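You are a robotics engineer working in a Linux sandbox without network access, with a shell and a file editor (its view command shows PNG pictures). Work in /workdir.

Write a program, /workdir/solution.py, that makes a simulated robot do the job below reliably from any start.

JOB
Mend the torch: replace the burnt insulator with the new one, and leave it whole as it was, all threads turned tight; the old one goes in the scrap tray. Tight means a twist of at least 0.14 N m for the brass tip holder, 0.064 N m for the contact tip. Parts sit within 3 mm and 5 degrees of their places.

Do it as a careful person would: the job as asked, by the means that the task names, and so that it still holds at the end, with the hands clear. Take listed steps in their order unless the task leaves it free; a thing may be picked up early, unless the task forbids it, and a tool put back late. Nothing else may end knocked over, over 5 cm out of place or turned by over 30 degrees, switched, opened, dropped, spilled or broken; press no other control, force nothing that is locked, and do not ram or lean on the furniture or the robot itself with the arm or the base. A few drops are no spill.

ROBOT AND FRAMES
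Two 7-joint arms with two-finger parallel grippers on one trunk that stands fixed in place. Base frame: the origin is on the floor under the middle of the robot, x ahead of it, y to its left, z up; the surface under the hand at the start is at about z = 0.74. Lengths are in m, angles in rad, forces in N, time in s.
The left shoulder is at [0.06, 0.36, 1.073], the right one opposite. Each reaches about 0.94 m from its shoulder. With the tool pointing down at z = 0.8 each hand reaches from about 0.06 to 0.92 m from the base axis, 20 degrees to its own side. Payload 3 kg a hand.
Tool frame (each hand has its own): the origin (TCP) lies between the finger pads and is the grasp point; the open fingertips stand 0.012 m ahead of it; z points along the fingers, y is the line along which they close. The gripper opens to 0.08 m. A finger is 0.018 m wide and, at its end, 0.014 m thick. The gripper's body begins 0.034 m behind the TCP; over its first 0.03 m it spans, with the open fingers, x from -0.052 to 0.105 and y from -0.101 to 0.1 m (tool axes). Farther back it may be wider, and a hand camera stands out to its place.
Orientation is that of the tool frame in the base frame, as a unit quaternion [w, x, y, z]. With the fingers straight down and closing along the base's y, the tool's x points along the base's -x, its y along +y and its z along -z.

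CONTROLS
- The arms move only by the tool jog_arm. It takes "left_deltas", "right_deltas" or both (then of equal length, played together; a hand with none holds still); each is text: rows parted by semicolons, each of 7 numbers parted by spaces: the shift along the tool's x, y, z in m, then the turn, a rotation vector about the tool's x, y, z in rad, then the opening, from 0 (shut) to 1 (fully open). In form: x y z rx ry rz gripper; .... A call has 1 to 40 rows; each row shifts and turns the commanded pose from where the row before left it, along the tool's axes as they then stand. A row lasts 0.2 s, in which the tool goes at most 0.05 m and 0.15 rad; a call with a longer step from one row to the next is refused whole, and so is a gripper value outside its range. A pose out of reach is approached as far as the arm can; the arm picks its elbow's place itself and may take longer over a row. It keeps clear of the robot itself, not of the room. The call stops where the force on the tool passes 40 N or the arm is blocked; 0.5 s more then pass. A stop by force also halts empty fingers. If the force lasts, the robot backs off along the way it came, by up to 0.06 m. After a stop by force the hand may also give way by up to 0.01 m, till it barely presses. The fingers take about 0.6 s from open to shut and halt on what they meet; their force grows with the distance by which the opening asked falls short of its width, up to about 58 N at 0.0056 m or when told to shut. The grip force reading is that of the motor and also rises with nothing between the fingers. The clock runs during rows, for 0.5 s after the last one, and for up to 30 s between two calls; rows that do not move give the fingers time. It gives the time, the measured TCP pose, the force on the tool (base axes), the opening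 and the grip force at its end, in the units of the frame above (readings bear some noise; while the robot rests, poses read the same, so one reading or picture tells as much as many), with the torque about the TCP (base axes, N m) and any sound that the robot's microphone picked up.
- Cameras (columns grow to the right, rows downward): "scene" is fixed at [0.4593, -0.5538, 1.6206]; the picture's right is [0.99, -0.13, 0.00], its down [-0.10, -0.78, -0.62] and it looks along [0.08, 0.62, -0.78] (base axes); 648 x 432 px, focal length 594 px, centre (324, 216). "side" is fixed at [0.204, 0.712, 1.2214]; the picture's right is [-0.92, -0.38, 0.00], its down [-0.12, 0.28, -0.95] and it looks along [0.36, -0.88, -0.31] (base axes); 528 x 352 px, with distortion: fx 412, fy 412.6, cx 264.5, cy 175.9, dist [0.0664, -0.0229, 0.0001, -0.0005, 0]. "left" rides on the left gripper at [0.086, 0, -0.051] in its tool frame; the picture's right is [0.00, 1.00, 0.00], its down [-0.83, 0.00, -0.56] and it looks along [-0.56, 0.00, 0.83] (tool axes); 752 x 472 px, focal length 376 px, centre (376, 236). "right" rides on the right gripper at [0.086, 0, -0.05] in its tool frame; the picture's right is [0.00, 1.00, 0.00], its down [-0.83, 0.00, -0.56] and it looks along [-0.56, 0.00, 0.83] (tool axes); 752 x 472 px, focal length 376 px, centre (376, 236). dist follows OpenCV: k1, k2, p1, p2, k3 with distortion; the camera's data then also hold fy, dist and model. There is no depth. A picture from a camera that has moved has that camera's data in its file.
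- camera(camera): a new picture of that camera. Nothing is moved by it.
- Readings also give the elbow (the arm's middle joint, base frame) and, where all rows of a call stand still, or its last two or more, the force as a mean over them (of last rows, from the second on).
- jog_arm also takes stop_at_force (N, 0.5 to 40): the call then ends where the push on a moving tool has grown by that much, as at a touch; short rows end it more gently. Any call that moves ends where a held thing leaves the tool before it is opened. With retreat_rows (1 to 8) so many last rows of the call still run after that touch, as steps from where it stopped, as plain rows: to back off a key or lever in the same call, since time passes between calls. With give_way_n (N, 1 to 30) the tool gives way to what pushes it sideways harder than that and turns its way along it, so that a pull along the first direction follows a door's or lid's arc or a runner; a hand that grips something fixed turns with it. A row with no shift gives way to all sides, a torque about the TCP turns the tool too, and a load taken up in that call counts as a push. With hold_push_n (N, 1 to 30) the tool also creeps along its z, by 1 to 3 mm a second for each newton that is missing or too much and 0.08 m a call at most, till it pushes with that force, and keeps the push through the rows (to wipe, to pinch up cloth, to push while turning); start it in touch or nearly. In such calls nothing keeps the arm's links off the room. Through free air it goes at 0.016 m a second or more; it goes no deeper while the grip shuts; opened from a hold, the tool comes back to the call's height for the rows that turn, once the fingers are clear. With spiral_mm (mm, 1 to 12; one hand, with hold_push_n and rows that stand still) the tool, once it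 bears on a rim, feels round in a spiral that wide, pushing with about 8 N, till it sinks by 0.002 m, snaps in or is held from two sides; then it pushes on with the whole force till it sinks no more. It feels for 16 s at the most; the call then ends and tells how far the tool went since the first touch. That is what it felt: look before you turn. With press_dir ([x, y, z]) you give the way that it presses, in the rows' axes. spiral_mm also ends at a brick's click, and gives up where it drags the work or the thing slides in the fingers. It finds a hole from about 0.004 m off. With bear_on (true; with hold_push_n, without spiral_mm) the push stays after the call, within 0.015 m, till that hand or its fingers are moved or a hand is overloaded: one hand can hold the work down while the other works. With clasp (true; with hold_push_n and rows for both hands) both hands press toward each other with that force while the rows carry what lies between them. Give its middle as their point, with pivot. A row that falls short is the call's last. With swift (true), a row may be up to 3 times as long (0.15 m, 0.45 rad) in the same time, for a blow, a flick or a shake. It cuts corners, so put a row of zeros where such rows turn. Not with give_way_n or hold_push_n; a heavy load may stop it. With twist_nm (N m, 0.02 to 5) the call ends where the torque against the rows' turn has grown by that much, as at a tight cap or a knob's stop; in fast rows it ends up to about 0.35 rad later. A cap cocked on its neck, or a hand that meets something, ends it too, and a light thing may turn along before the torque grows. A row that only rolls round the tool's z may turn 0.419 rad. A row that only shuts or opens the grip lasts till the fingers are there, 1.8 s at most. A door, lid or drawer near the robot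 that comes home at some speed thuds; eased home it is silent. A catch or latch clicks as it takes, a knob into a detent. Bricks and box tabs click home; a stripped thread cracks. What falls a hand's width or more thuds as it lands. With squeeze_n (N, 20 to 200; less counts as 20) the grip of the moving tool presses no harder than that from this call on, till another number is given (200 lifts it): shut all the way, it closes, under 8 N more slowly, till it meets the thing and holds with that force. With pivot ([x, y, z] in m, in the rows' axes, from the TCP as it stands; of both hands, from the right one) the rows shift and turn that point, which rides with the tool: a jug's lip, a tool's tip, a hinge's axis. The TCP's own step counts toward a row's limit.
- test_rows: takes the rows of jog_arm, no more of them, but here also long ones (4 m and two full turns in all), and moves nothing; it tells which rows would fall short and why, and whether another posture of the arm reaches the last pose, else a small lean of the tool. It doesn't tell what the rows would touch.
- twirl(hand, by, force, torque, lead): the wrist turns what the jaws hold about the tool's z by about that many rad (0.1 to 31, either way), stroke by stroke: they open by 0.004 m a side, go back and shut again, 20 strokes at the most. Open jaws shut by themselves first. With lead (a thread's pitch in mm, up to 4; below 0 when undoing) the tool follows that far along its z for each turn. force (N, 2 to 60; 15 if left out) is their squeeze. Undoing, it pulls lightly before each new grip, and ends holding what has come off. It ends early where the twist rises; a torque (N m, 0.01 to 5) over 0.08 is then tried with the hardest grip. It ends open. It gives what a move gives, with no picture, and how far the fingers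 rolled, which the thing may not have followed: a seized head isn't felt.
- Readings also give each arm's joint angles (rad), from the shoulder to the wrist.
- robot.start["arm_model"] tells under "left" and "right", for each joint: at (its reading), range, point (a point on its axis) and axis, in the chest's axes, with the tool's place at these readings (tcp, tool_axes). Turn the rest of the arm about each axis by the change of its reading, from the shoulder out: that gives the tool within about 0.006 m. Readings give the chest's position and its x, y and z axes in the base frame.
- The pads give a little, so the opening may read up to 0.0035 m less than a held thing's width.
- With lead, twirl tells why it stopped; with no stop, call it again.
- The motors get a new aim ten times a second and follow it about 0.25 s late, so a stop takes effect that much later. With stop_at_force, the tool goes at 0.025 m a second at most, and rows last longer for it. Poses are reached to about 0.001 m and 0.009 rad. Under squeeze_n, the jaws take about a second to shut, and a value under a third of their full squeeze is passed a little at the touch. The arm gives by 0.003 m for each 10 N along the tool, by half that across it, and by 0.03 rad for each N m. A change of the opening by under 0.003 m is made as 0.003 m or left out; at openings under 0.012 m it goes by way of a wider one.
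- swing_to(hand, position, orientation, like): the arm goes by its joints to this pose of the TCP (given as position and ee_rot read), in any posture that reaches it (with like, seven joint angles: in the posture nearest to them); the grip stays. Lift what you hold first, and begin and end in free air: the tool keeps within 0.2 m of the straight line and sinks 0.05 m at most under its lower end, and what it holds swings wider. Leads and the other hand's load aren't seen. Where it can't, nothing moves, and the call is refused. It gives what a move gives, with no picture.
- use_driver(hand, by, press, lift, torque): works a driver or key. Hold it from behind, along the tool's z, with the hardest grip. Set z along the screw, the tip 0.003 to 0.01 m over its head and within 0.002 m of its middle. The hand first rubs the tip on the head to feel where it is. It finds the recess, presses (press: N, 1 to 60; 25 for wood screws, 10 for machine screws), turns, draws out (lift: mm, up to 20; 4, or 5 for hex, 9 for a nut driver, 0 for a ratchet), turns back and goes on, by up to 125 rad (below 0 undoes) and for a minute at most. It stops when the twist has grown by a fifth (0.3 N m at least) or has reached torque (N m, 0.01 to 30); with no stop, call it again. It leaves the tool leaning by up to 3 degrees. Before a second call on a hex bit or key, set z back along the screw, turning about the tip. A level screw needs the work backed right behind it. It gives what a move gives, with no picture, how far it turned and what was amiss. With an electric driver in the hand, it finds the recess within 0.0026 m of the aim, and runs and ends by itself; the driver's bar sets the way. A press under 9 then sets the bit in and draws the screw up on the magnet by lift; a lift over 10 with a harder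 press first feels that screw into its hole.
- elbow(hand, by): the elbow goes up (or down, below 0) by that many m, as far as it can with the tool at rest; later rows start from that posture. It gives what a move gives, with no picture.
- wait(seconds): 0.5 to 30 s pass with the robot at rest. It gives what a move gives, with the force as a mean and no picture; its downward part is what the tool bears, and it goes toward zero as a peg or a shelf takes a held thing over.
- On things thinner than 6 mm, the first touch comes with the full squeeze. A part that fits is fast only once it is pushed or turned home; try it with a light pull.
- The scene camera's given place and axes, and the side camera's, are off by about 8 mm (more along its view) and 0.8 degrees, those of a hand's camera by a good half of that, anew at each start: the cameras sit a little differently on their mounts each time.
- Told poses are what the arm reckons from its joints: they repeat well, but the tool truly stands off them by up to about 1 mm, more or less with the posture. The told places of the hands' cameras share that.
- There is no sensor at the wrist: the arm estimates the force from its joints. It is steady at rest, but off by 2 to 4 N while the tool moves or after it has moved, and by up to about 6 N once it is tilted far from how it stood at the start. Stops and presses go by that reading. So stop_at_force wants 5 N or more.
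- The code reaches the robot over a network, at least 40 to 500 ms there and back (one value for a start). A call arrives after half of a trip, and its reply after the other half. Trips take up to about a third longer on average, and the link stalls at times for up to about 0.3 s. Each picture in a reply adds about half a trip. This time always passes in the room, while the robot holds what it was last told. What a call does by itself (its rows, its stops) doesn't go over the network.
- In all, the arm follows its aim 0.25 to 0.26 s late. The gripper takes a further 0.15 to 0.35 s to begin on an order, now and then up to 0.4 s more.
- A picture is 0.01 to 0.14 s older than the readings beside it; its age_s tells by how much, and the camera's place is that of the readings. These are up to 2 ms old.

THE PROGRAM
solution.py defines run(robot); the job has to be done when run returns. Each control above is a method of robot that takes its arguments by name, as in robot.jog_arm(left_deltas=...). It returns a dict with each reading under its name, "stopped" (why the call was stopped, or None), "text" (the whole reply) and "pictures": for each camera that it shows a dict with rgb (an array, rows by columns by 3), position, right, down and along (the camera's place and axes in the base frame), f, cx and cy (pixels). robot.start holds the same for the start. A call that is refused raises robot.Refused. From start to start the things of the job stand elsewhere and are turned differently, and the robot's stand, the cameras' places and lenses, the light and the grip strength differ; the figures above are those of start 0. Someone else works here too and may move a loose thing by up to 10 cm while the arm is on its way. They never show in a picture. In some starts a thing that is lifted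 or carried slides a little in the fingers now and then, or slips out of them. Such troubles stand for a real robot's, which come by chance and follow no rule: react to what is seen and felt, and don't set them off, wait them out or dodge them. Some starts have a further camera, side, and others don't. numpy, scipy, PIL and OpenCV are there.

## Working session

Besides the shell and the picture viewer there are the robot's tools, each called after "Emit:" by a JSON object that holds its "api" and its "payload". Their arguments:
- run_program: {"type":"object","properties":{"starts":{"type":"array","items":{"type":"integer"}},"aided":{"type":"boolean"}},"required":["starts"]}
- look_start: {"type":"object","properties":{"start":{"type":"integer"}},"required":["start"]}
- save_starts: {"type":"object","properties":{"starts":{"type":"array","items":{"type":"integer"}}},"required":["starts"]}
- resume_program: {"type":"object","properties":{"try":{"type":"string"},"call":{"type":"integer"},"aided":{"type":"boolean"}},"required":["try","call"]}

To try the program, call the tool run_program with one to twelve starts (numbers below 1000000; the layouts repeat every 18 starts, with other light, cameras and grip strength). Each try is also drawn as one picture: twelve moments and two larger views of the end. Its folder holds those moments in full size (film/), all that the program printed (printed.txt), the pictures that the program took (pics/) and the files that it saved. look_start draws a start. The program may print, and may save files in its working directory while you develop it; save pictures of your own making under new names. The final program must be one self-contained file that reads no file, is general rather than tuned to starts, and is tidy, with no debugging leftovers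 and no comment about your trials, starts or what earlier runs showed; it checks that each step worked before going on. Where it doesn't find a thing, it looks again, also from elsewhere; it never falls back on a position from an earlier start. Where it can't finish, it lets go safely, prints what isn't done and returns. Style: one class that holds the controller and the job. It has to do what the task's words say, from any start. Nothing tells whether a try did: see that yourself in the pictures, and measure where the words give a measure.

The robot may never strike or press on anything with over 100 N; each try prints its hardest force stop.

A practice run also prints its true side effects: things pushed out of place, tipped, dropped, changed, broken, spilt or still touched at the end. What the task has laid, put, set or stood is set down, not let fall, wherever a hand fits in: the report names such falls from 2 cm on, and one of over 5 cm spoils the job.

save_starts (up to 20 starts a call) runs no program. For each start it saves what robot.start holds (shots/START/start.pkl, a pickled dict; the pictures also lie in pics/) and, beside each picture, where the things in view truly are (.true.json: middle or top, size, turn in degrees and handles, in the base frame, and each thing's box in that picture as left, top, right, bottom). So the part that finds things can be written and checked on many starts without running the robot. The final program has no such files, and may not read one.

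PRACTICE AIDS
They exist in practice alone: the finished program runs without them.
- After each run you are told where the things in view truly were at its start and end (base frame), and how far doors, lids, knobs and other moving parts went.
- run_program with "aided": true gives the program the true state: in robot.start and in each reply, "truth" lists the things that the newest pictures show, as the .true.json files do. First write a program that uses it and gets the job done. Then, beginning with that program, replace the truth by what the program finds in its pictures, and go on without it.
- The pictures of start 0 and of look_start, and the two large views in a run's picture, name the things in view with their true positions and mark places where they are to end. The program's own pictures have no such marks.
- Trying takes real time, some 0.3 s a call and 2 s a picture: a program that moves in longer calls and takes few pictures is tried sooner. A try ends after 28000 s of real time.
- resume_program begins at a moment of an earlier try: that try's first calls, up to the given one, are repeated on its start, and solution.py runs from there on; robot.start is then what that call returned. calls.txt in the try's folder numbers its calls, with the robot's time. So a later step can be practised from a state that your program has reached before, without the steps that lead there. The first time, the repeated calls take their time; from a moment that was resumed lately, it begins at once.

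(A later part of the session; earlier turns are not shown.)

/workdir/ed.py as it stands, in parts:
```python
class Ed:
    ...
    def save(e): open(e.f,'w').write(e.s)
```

Emit:
{"api": "run_program", "payload": {"starts": [76,77,78,79,80,81,82,83,84,85,86,87]}}

```text
start 76: the program ran to its end; ended at 672 s after 382 calls; force stops 0; side effects: none; picture: runs/040_start76/film.png
truly, at the start (base frame, m): new insulator middle [0.694, -0.171, 0.758], turned -164.0 degrees; steel nozzle ring middle [0.59, -0.2, 0.861], turned -90.0 degrees; contact tip middle [0.59, -0.2, 0.917], turned -90.0 degrees; gas nozzle middle [0.59, -0.2, 0.902], turned -90.0 degrees; burnt insulator middle [0.59, -0.2, 0.855], turned -90.0 degrees; torch scrap top [0.524, 0.083, 0.744], turned -100.0 degrees
truly, at the end (base frame, m): new insulator middle [0.59, -0.2, 0.855], turned -160.0 degrees; steel nozzle ring middle [0.59, -0.2, 0.861], turned -91.0 degrees; contact tip middle [0.59, -0.2, 0.917], turned -27.0 degrees; gas nozzle middle [0.591, -0.2, 0.901], turned -91.0 degrees; burnt insulator middle [0.522, 0.081, 0.754], turned -22.0 degrees; torch scrap top [0.524, 0.083, 0.744], turned -100.0 degrees
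The torch is mended and the burnt insulator is in the scrap tray.

start 77: the program ran to its end; ended at 678 s after 352 calls; force stops 0; side effects: none; picture: runs/040_start77/film.png
truly, at the start (base frame, m): new insulator middle [0.418, -0.139, 0.75], turned 39.0 degrees; steel nozzle ring middle [0.59, -0.2, 0.861], turned -90.0 degrees; contact tip middle [0.59, -0.2, 0.917], turned -90.0 degrees; gas nozzle middle [0.59, -0.2, 0.902], turned -90.0 degrees; burnt insulator middle [0.59, -0.2, 0.855], turned -90.0 degrees; torch scrap top [0.687, 0.051, 0.744], turned -47.0 degrees
truly, at the end (base frame, m): new insulator middle [0.591, -0.2, 0.855], turned 43.0 degrees; steel nozzle ring middle [0.591, -0.2, 0.861], turned -91.0 degrees; contact tip middle [0.59, -0.2, 0.917], turned -29.0 degrees; gas nozzle middle [0.591, -0.2, 0.901], turned -90.0 degrees; burnt insulator middle [0.689, 0.05, 0.754], turned -107.0 degrees; torch scrap top [0.687, 0.051, 0.744], turned -47.0 degrees
The torch is mended and the burnt insulator is in the scrap tray.

start 78: the program ran to its end; ended at 631 s after 363 calls; force stops 0; side effects: none; picture: runs/040_start78/film.png
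truly, at the start (base frame, m): new insulator middle [0.589, -0.105, 0.75], turned 4.0 degrees; steel nozzle ring middle [0.64, -0.2, 0.861], turned -90.0 degrees; contact tip middle [0.64, -0.2, 0.917], turned -90.0 degrees; gas nozzle middle [0.64, -0.2, 0.902], turned -90.0 degrees; burnt insulator middle [0.64, -0.2, 0.855], turned -90.0 degrees; torch scrap top [0.714, 0.103, 0.744], turned -66.0 degrees; scrap tray middle [0.714, 0.103, 0.755], turned -66.0 degrees
truly, at the end (base frame, m): new insulator middle [0.64, -0.2, 0.855], turned 1.0 degrees; steel nozzle ring middle [0.64, -0.2, 0.861], turned -90.0 degrees; contact tip middle [0.64, -0.2, 0.917], turned -29.0 degrees; gas nozzle middle [0.641, -0.2, 0.901], turned -91.0 degrees; burnt insulator middle [0.715, 0.1, 0.754], turned -129.0 degrees; torch scrap top [0.714, 0.103, 0.744], turned -66.0 degrees
The torch is mended and the burnt insulator is in the scrap tray.

start 79: the program ran to its end; ended at 725 s after 404 calls; force stops 0; side effects: none; picture: runs/040_start79/film.png
truly, at the start (base frame, m): new insulator middle [0.708, 0.0, 0.75], turned -71.0 degrees; steel nozzle ring middle [0.59, -0.15, 0.861], turned -90.0 degrees; contact tip middle [0.59, -0.15, 0.917], turned -90.0 degrees; gas nozzle middle [0.59, -0.15, 0.902], turned -90.0 degrees; burnt insulator middle [0.59, -0.15, 0.855], turned -90.0 degrees; torch scrap top [0.473, -0.043, 0.744], turned 155.0 degrees; leaflet middle [0.868, -0.008, 0.873], turned -92.0 degrees; scrap tray middle [0.473, -0.043, 0.755], turned 155.0 degrees
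truly, at the end (base frame, m): new insulator middle [0.59, -0.15, 0.855], turned 13.0 degrees; steel nozzle ring middle [0.591, -0.15, 0.861], turned -91.0 degrees; contact tip middle [0.59, -0.15, 0.917], turned -37.0 degrees; gas nozzle middle [0.591, -0.15, 0.901], turned -90.0 degrees; burnt insulator middle [0.471, -0.041, 0.754], turned -94.0 degrees; torch scrap top [0.473, -0.043, 0.744], turned 155.0 degrees
Mishap: the tip holder slipped out of the fingers
The torch is mended and the burnt insulator is in the scrap tray.

start 80: the program ran to its end; ended at 695 s after 396 calls; force stops 0; side effects: none; picture: runs/040_start80/film.png
truly, at the start (base frame, m): new insulator middle [0.48, -0.103, 0.75], turned -26.0 degrees; steel nozzle ring middle [0.64, -0.15, 0.861], turned -90.0 degrees; contact tip middle [0.64, -0.15, 0.917], turned -90.0 degrees; gas nozzle middle [0.64, -0.15, 0.902], turned -90.0 degrees; burnt insulator middle [0.64, -0.15, 0.855], turned -90.0 degrees; torch scrap top [0.551, 0.011, 0.744], turned -107.0 degrees
truly, at the end (base frame, m): new insulator middle [0.64, -0.149, 0.855], turned -19.0 degrees; steel nozzle ring middle [0.64, -0.15, 0.861], turned -91.0 degrees; contact tip middle [0.64, -0.15, 0.917], turned -28.0 degrees; gas nozzle middle [0.64, -0.15, 0.901], turned -89.0 degrees; burnt insulator middle [0.549, 0.012, 0.754], turned 59.0 degrees; torch scrap top [0.551, 0.011, 0.744], turned -107.0 degrees
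Mishap: the burnt insulator slipped out of the fingers
The torch is mended and the burnt insulator is in the scrap tray.

start 81: the program ran to its end; ended at 664 s after 377 calls; force stops 0; side effects: none; picture: runs/040_start81/film.png
truly, at the start (base frame, m): new insulator middle [0.798, -0.033, 0.75], turned 134.0 degrees; steel nozzle ring middle [0.69, -0.15, 0.861], turned -90.0 degrees; contact tip middle [0.69, -0.15, 0.917], turned -90.0 degrees; gas nozzle middle [0.69, -0.15, 0.902], turned -90.0 degrees; burnt insulator middle [0.69, -0.15, 0.855], turned -90.0 degrees; torch scrap top [0.678, 0.133, 0.744], turned -76.0 degrees
truly, at the end (base frame, m): new insulator middle [0.69, -0.15, 0.855], turned 174.0 degrees; steel nozzle ring middle [0.69, -0.15, 0.861], turned -91.0 degrees; contact tip middle [0.69, -0.15, 0.917], turned -28.0 degrees; gas nozzle middle [0.69, -0.15, 0.901], turned -90.0 degrees; burnt insulator middle [0.678, 0.131, 0.754], turned -136.0 degrees; torch scrap top [0.678, 0.133, 0.744], turned -76.0 degrees
The torch is mended and the burnt insulator is in the scrap tray.

start 82: the program ran to its end; ended at 756 s after 378 calls; force stops 0; side effects: none; picture: runs/040_start82/film.png
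truly, at the start (base frame, m): new insulator middle [0.75, -0.093, 0.755], turned -74.0 degrees; steel nozzle ring middle [0.64, -0.15, 0.861], turned -90.0 degrees; contact tip middle [0.64, -0.15, 0.917], turned -90.0 degrees; gas nozzle middle [0.64, -0.15, 0.902], turned -90.0 degrees; burnt insulator middle [0.64, -0.15, 0.855], turned -90.0 degrees; torch scrap top [0.554, 0.045, 0.744], turned 75.0 degrees; scrap tray middle [0.554, 0.045, 0.755], turned 75.0 degrees
truly, at the end (base frame, m): new insulator middle [0.64, -0.149, 0.855], turned -85.0 degrees; steel nozzle ring middle [0.64, -0.15, 0.861], turned -91.0 degrees; contact tip middle [0.64, -0.15, 0.917], turned -27.0 degrees; gas nozzle middle [0.641, -0.15, 0.901], turned -90.0 degrees; burnt insulator middle [0.554, 0.043, 0.754], turned -24.0 degrees; torch scrap top [0.554, 0.045, 0.744], turned 75.0 degrees
The torch is mended and the burnt insulator is in the scrap tray.

start 83: the program ran to its end; ended at 695 s after 373 calls; force stops 0; side effects: none; picture: runs/040_start83/film.png
truly, at the start (base frame, m): new insulator middle [0.811, 0.055, 0.75], turned -80.0 degrees; steel nozzle ring middle [0.74, -0.2, 0.861], turned -90.0 degrees; gas nozzle middle [0.74, -0.2, 0.902], turned -90.0 degrees; burnt insulator middle [0.74, -0.2, 0.855], turned -90.0 degrees; torch scrap top [0.648, 0.049, 0.744], turned -87.0 degrees; scrap tray middle [0.648, 0.049, 0.755], turned -87.0 degrees
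truly, at the end (base frame, m): new insulator middle [0.74, -0.2, 0.855], turned -50.0 degrees; steel nozzle ring middle [0.741, -0.2, 0.861], turned -91.0 degrees; gas nozzle middle [0.741, -0.2, 0.901], turned -91.0 degrees; burnt insulator middle [0.65, 0.05, 0.754], turned -144.0 degrees; torch scrap top [0.648, 0.049, 0.744], turned -87.0 degrees
The torch is mended and the burnt insulator is in the scrap tray.

start 84: the program ran to its end; ended at 855 s after 390 calls; force stops 0; side effects: none; picture: runs/040_start84/film.png
truly, at the start (base frame, m): new insulator middle [0.723, 0.19, 0.75], turned 145.0 degrees; steel nozzle ring middle [0.69, -0.05, 0.861], turned -90.0 degrees; contact tip middle [0.69, -0.05, 0.917], turned -90.0 degrees; gas nozzle middle [0.69, -0.05, 0.902], turned -90.0 degrees; burnt insulator middle [0.69, -0.05, 0.855], turned -90.0 degrees; torch scrap top [0.574, 0.176, 0.744], turned -81.0 degrees; scrap tray middle [0.574, 0.176, 0.755], turned -81.0 degrees
truly, at the end (base frame, m): new insulator middle [0.69, -0.049, 0.855], turned 124.0 degrees; steel nozzle ring middle [0.69, -0.049, 0.861], turned -91.0 degrees; gas diffuser middle [0.69, -0.049, 0.874], turned -93.0 degrees; brass tip holder middle [0.69, -0.05, 0.895], turned -26.0 degrees; contact tip middle [0.69, -0.05, 0.917], turned -26.0 degrees; gas nozzle middle [0.69, -0.05, 0.901], turned -90.0 degrees; burnt insulator middle [0.572, 0.177, 0.754], turned -150.0 degrees; torch scrap top [0.574, 0.176, 0.744], turned -81.0 degrees
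The torch is mended and the burnt insulator is in the scrap tray.

start 85: the program ran to its end; ended at 641 s after 353 calls; force stops 0; side effects: none; picture: runs/040_start85/film.png
truly, at the start (base frame, m): new insulator middle [0.56, 0.028, 0.75], turned 100.0 degrees; steel nozzle ring middle [0.64, -0.1, 0.861], turned -90.0 degrees; contact tip middle [0.64, -0.1, 0.917], turned -90.0 degrees; gas nozzle middle [0.64, -0.1, 0.902], turned -90.0 degrees; burnt insulator middle [0.64, -0.1, 0.855], turned -90.0 degrees; torch scrap top [0.613, 0.185, 0.744], turned -82.0 degrees; scrap tray middle [0.613, 0.185, 0.755], turned -82.0 degrees; leaflet middle [0.878, 0.027, 0.873], turned -81.0 degrees
truly, at the end (base frame, m): new insulator middle [0.64, -0.1, 0.855], turned 106.0 degrees; steel nozzle ring middle [0.64, -0.099, 0.861], turned -91.0 degrees; contact tip middle [0.64, -0.1, 0.917], turned -26.0 degrees; gas nozzle middle [0.64, -0.1, 0.901], turned -90.0 degrees; burnt insulator middle [0.61, 0.188, 0.754], turned -148.0 degrees; torch scrap top [0.613, 0.185, 0.744], turned -82.0 degrees
The torch is mended and the burnt insulator is in the scrap tray.

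start 86: the program ran to its end; ended at 660 s after 377 calls; force stops 0; side effects: none; picture: runs/040_start86/film.png
truly, at the start (base frame, m): new insulator middle [0.646, -0.101, 0.75], turned -54.0 degrees; steel nozzle ring middle [0.69, -0.2, 0.861], turned -90.0 degrees; contact tip middle [0.69, -0.2, 0.917], turned -90.0 degrees; gas nozzle middle [0.69, -0.2, 0.902], turned -90.0 degrees; burnt insulator middle [0.69, -0.2, 0.855], turned -90.0 degrees; torch scrap top [0.571, 0.04, 0.744], turned -55.0 degrees
truly, at the end (base frame, m): new insulator middle [0.69, -0.2, 0.855], turned -52.0 degrees; steel nozzle ring middle [0.69, -0.2, 0.861], turned -91.0 degrees; contact tip middle [0.69, -0.2, 0.917], turned -28.0 degrees; gas nozzle middle [0.691, -0.2, 0.901], turned -90.0 degrees; burnt insulator middle [0.571, 0.04, 0.754], turned -110.0 degrees; torch scrap top [0.571, 0.04, 0.744], turned -55.0 degrees
The torch is mended and the burnt insulator is in the scrap tray.

start 87: the program ran to its end; ended at 1292 s after 592 calls; force stops 0; side effects: none; picture: runs/040_start87/film.png
truly, at the start (base frame, m): new insulator middle [0.545, 0.022, 0.75], turned -72.0 degrees; steel nozzle ring middle [0.59, -0.15, 0.861], turned -90.0 degrees; contact tip middle [0.59, -0.15, 0.917], turned -90.0 degrees; gas nozzle middle [0.59, -0.15, 0.902], turned -90.0 degrees; burnt insulator middle [0.59, -0.15, 0.855], turned -90.0 degrees; torch scrap top [0.531, 0.128, 0.744], turned -79.0 degrees; scrap tray middle [0.531, 0.128, 0.755], turned -79.0 degrees
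truly, at the end (base frame, m): new insulator middle [0.59, -0.15, 0.855], turned -75.0 degrees; steel nozzle ring middle [0.59, -0.15, 0.861], turned -90.0 degrees; contact tip middle [0.59, -0.15, 0.917], turned 55.0 degrees; gas nozzle middle [0.59, -0.149, 0.901], turned -15.0 degrees; burnt insulator middle [0.53, 0.129, 0.754], turned -141.0 degrees; torch scrap top [0.531, 0.128, 0.744], turned -79.0 degrees
Mishap: the gas nozzle slipped out of the fingers
Mishap: something is in the way of the nozzle ring
Mishap: the tip holder slipped out of the fingers
Mishap: the tip holder slipped out of the fingers
The torch is mended and the burnt insulator is in the scrap tray.
```

View /workdir/runs/040_start87/film.png

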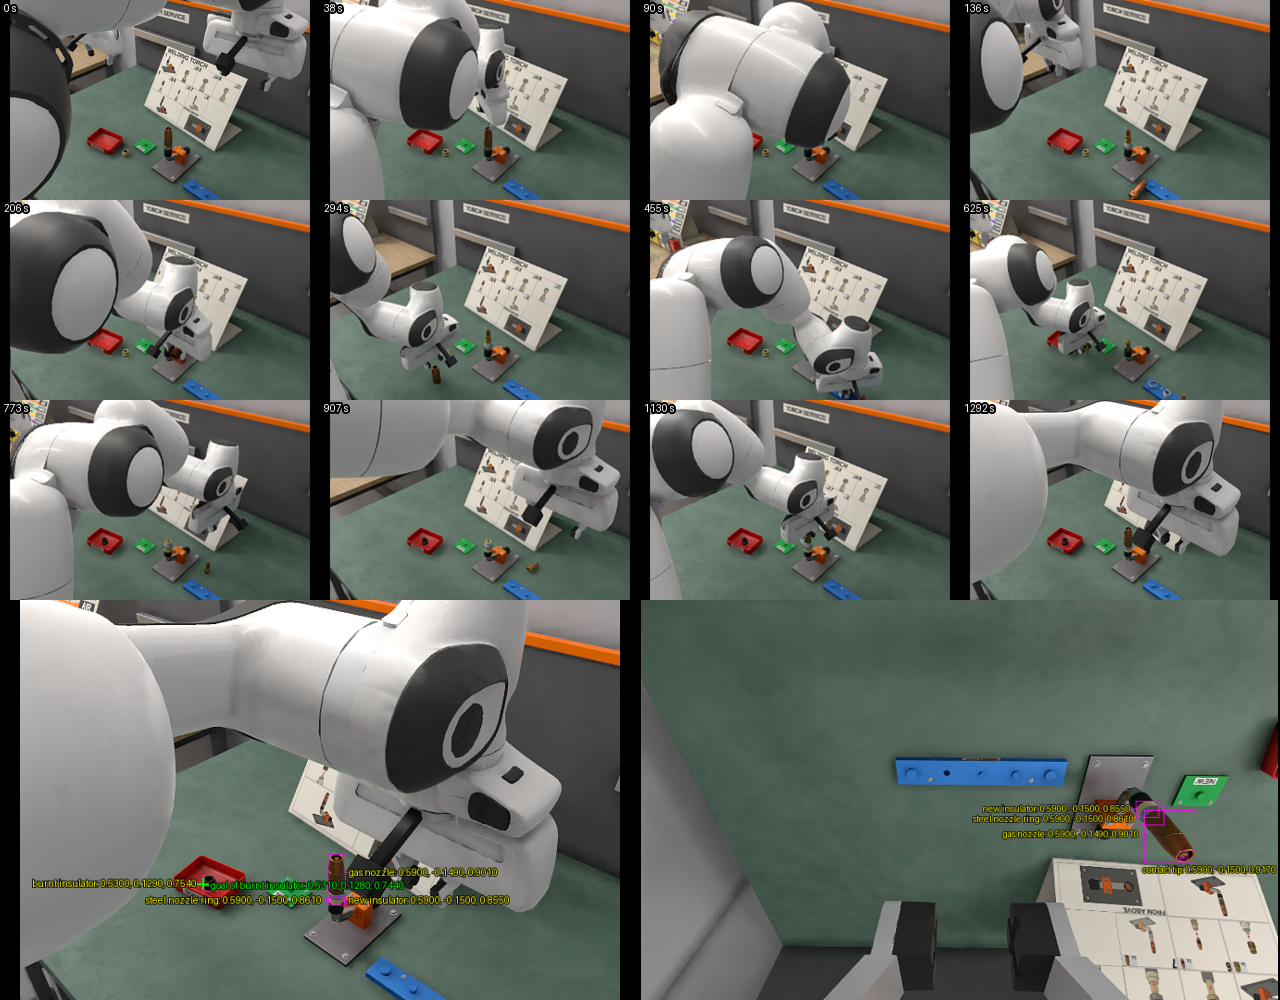

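View /workdir/runs/040_start80/film.png

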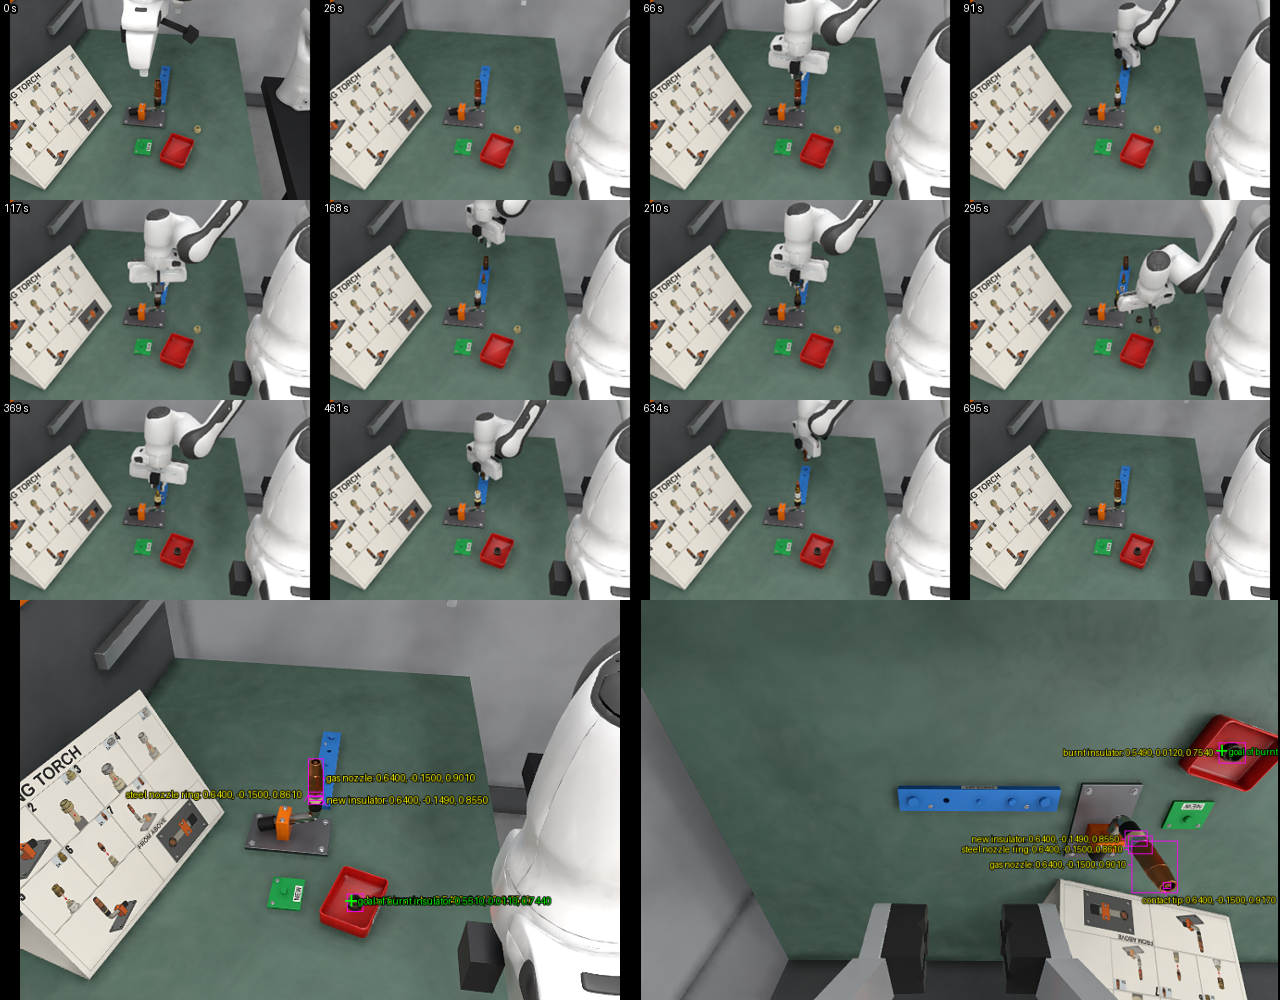

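```bash
cd /workdir; for s in 76 77 78 79 80 81 82 83 84 85 86 87; do echo "== $s"; grep -i twirl runs/040_start$s/calls.txt | cut -c1-260; done; echo; head -5 runs/040_start80/calls.txt | cut -c1-200; grep -n -i -E "left the tool|thud" runs/040_start{79,80,87}/calls.txt | cut -c1-260
python3 - <<'EOF'
from PIL import Image, ImageDraw
ims=[]
for s in range(76,88):
    im=Image.open(f'/workdir/runs/040_start{s}/film.png'); w,h=im.size
    c=im.crop((20,600,620,1000)).resize((480,320)); ImageDraw.Draw(c).text((4,4),str(s),fill='yellow'); ims.append(c)
m=Image.new('RGB',(480*4,320*3))
for i,c in enumerate(ims): m.paste(c,(480*(i%4),320*(i//4)))
m.save('/workdir/tmp/ends040.png')
EOF
```

```text
== 76
309 531.5 s twirl
321 562.2 s twirl
== 77
281 525.7 s twirl
293 558.1 s twirl
== 78
291 490.9 s twirl
303 521.4 s twirl
== 79
332 581.2 s twirl
344 612.4 s twirl
== 80
324 553.2 s twirl
336 583.9 s twirl
== 81
305 523.3 s twirl
317 554.0 s twirl
== 82
307 598.9 s twirl
319 632.9 s twirl
== 83
302 547.5 s twirl
314 579.6 s twirl
== 84
318 682.7 s twirl
330 718.5 s twirl
== 85
281 496.7 s twirl
293 527.9 s twirl
== 86
306 520.2 s twirl
318 550.8 s twirl
== 87
521 1130.0 s twirl
533 1164.5 s twirl

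1 2.6 s jog_arm
2 3.4 s swing_to
3 5.3 s swing_to
4 7.7 s jog_arm
5 8.4 s swing_to
```

View /workdir/tmp/ends040.png

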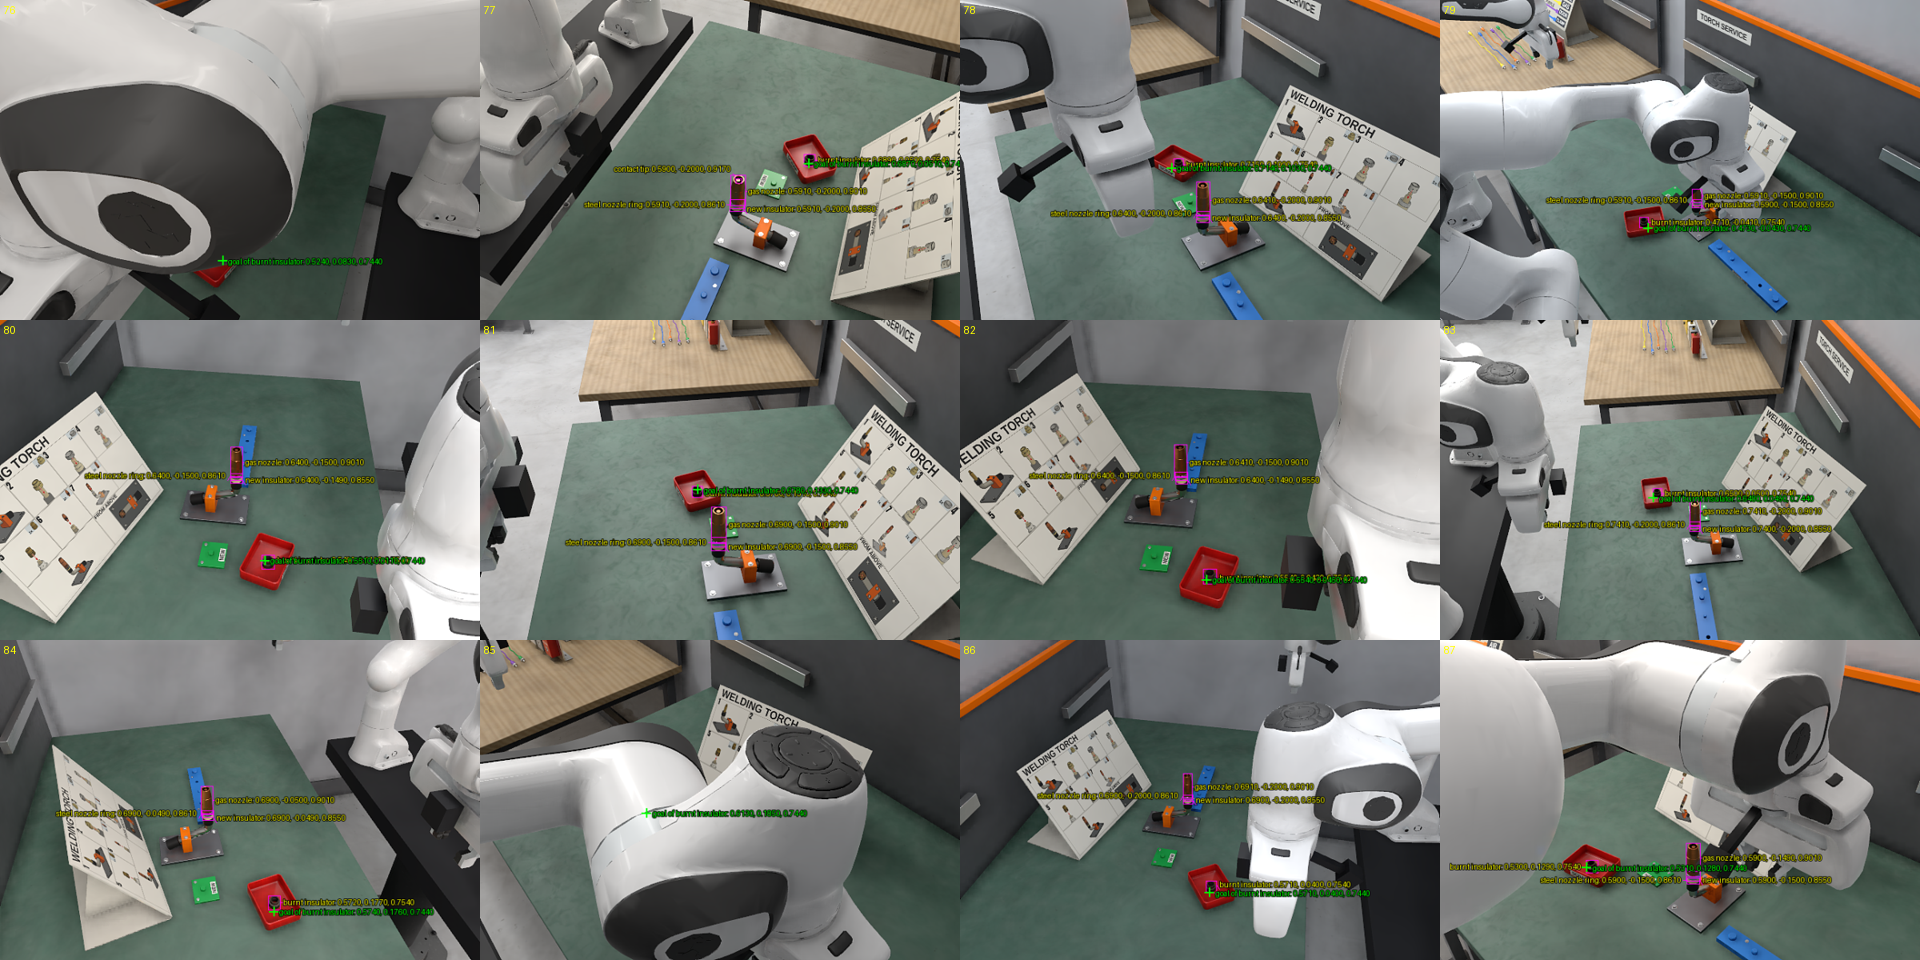

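```bash
cd /workdir; cmp solution.py runs/040_start87/solution.py && echo "solution.py is the tested file"; grep -n -E "open\(|truth|pickle|np\.load|imread|import " solution.py; grep -n "#" solution.py | grep -v -- "-----" | cut -c1-170; grep -n "print(" solution.py
```

```text
solution.py is the tested file
5:from collections import namedtuple
6:from functools import lru_cache
7:from itertools import product
8:from types import SimpleNamespace
10:import cv2
11:import numpy as np
12:from scipy.ndimage import gaussian_filter1d, map_coordinates
13:from scipy.optimize import least_squares
14:from scipy.spatial.transform import Rotation
16:# rims: (height over its foot, radius); bores: inner radius at foot and top; home: height of its foot on the torch;
17:# grip: height of the TCP over its foot; probe: (finger gap, height over its foot) at which the fingertips bear on it;
18:# peg: its place along the rack.
36:MISSING = -.0045  # Fingers that feel for a part and get this far below its place have not met it.
37:LYING = .8  # A part that is put down so far from upright does not stand.
55:# Colours, as bounds on the logarithms of red/green, blue/green and green, less those of the table.
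139:            shifts.append(((point - goal[:3]) @ row_axes).round(4))  # The robot takes shifts in whole tenths of a mm.
807:        doubtful = part is RING and axis[2] < .95  # The edges of the torch's steel plate look much like a tilted ring.
1301:                print(f"Mishap: {mishap}")
1314:            print("The torch is mended and the burnt insulator is in the scrap tray.")
1316:            print(f"Stopped: {trouble}. Not done: {', '.join(step[0] for step in steps)}.")
1321:            print(f"The hand could not be withdrawn: {trouble}.")
```

```bash
cd /workdir; python3 - <<'EOF'
from PIL import Image, ImageDraw
m=Image.new('RGB',(1280,800))
for i,s in enumerate((76,85,79,83)):
    c=Image.open(f'runs/040_start{s}/film.png').crop((640,600,1280,1000)); ImageDraw.Draw(c).text((4,4),str(s),fill='yellow'); m.paste(c,(640*(i%2),400*(i//2)))
m.save('tmp/ends040b.png')
EOF
```

```text
(no output)
```

View /workdir/tmp/ends040b.png

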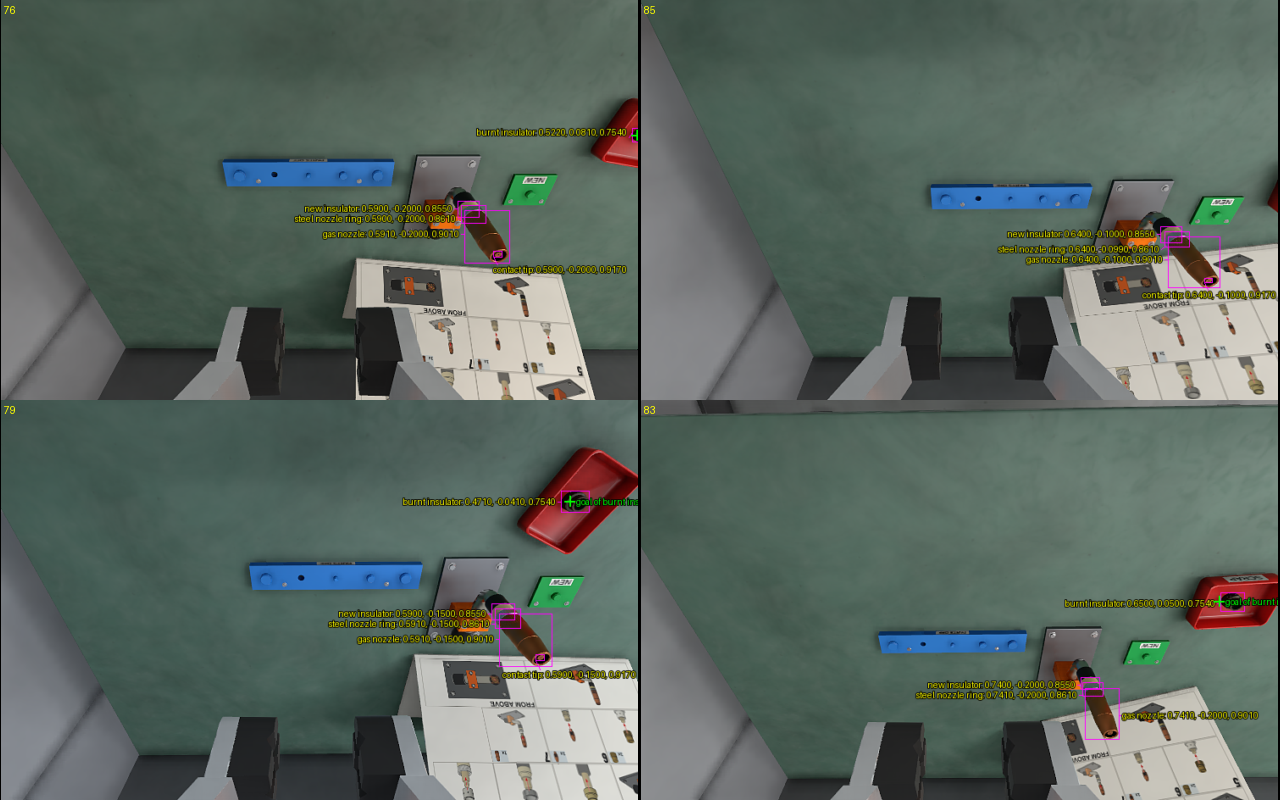

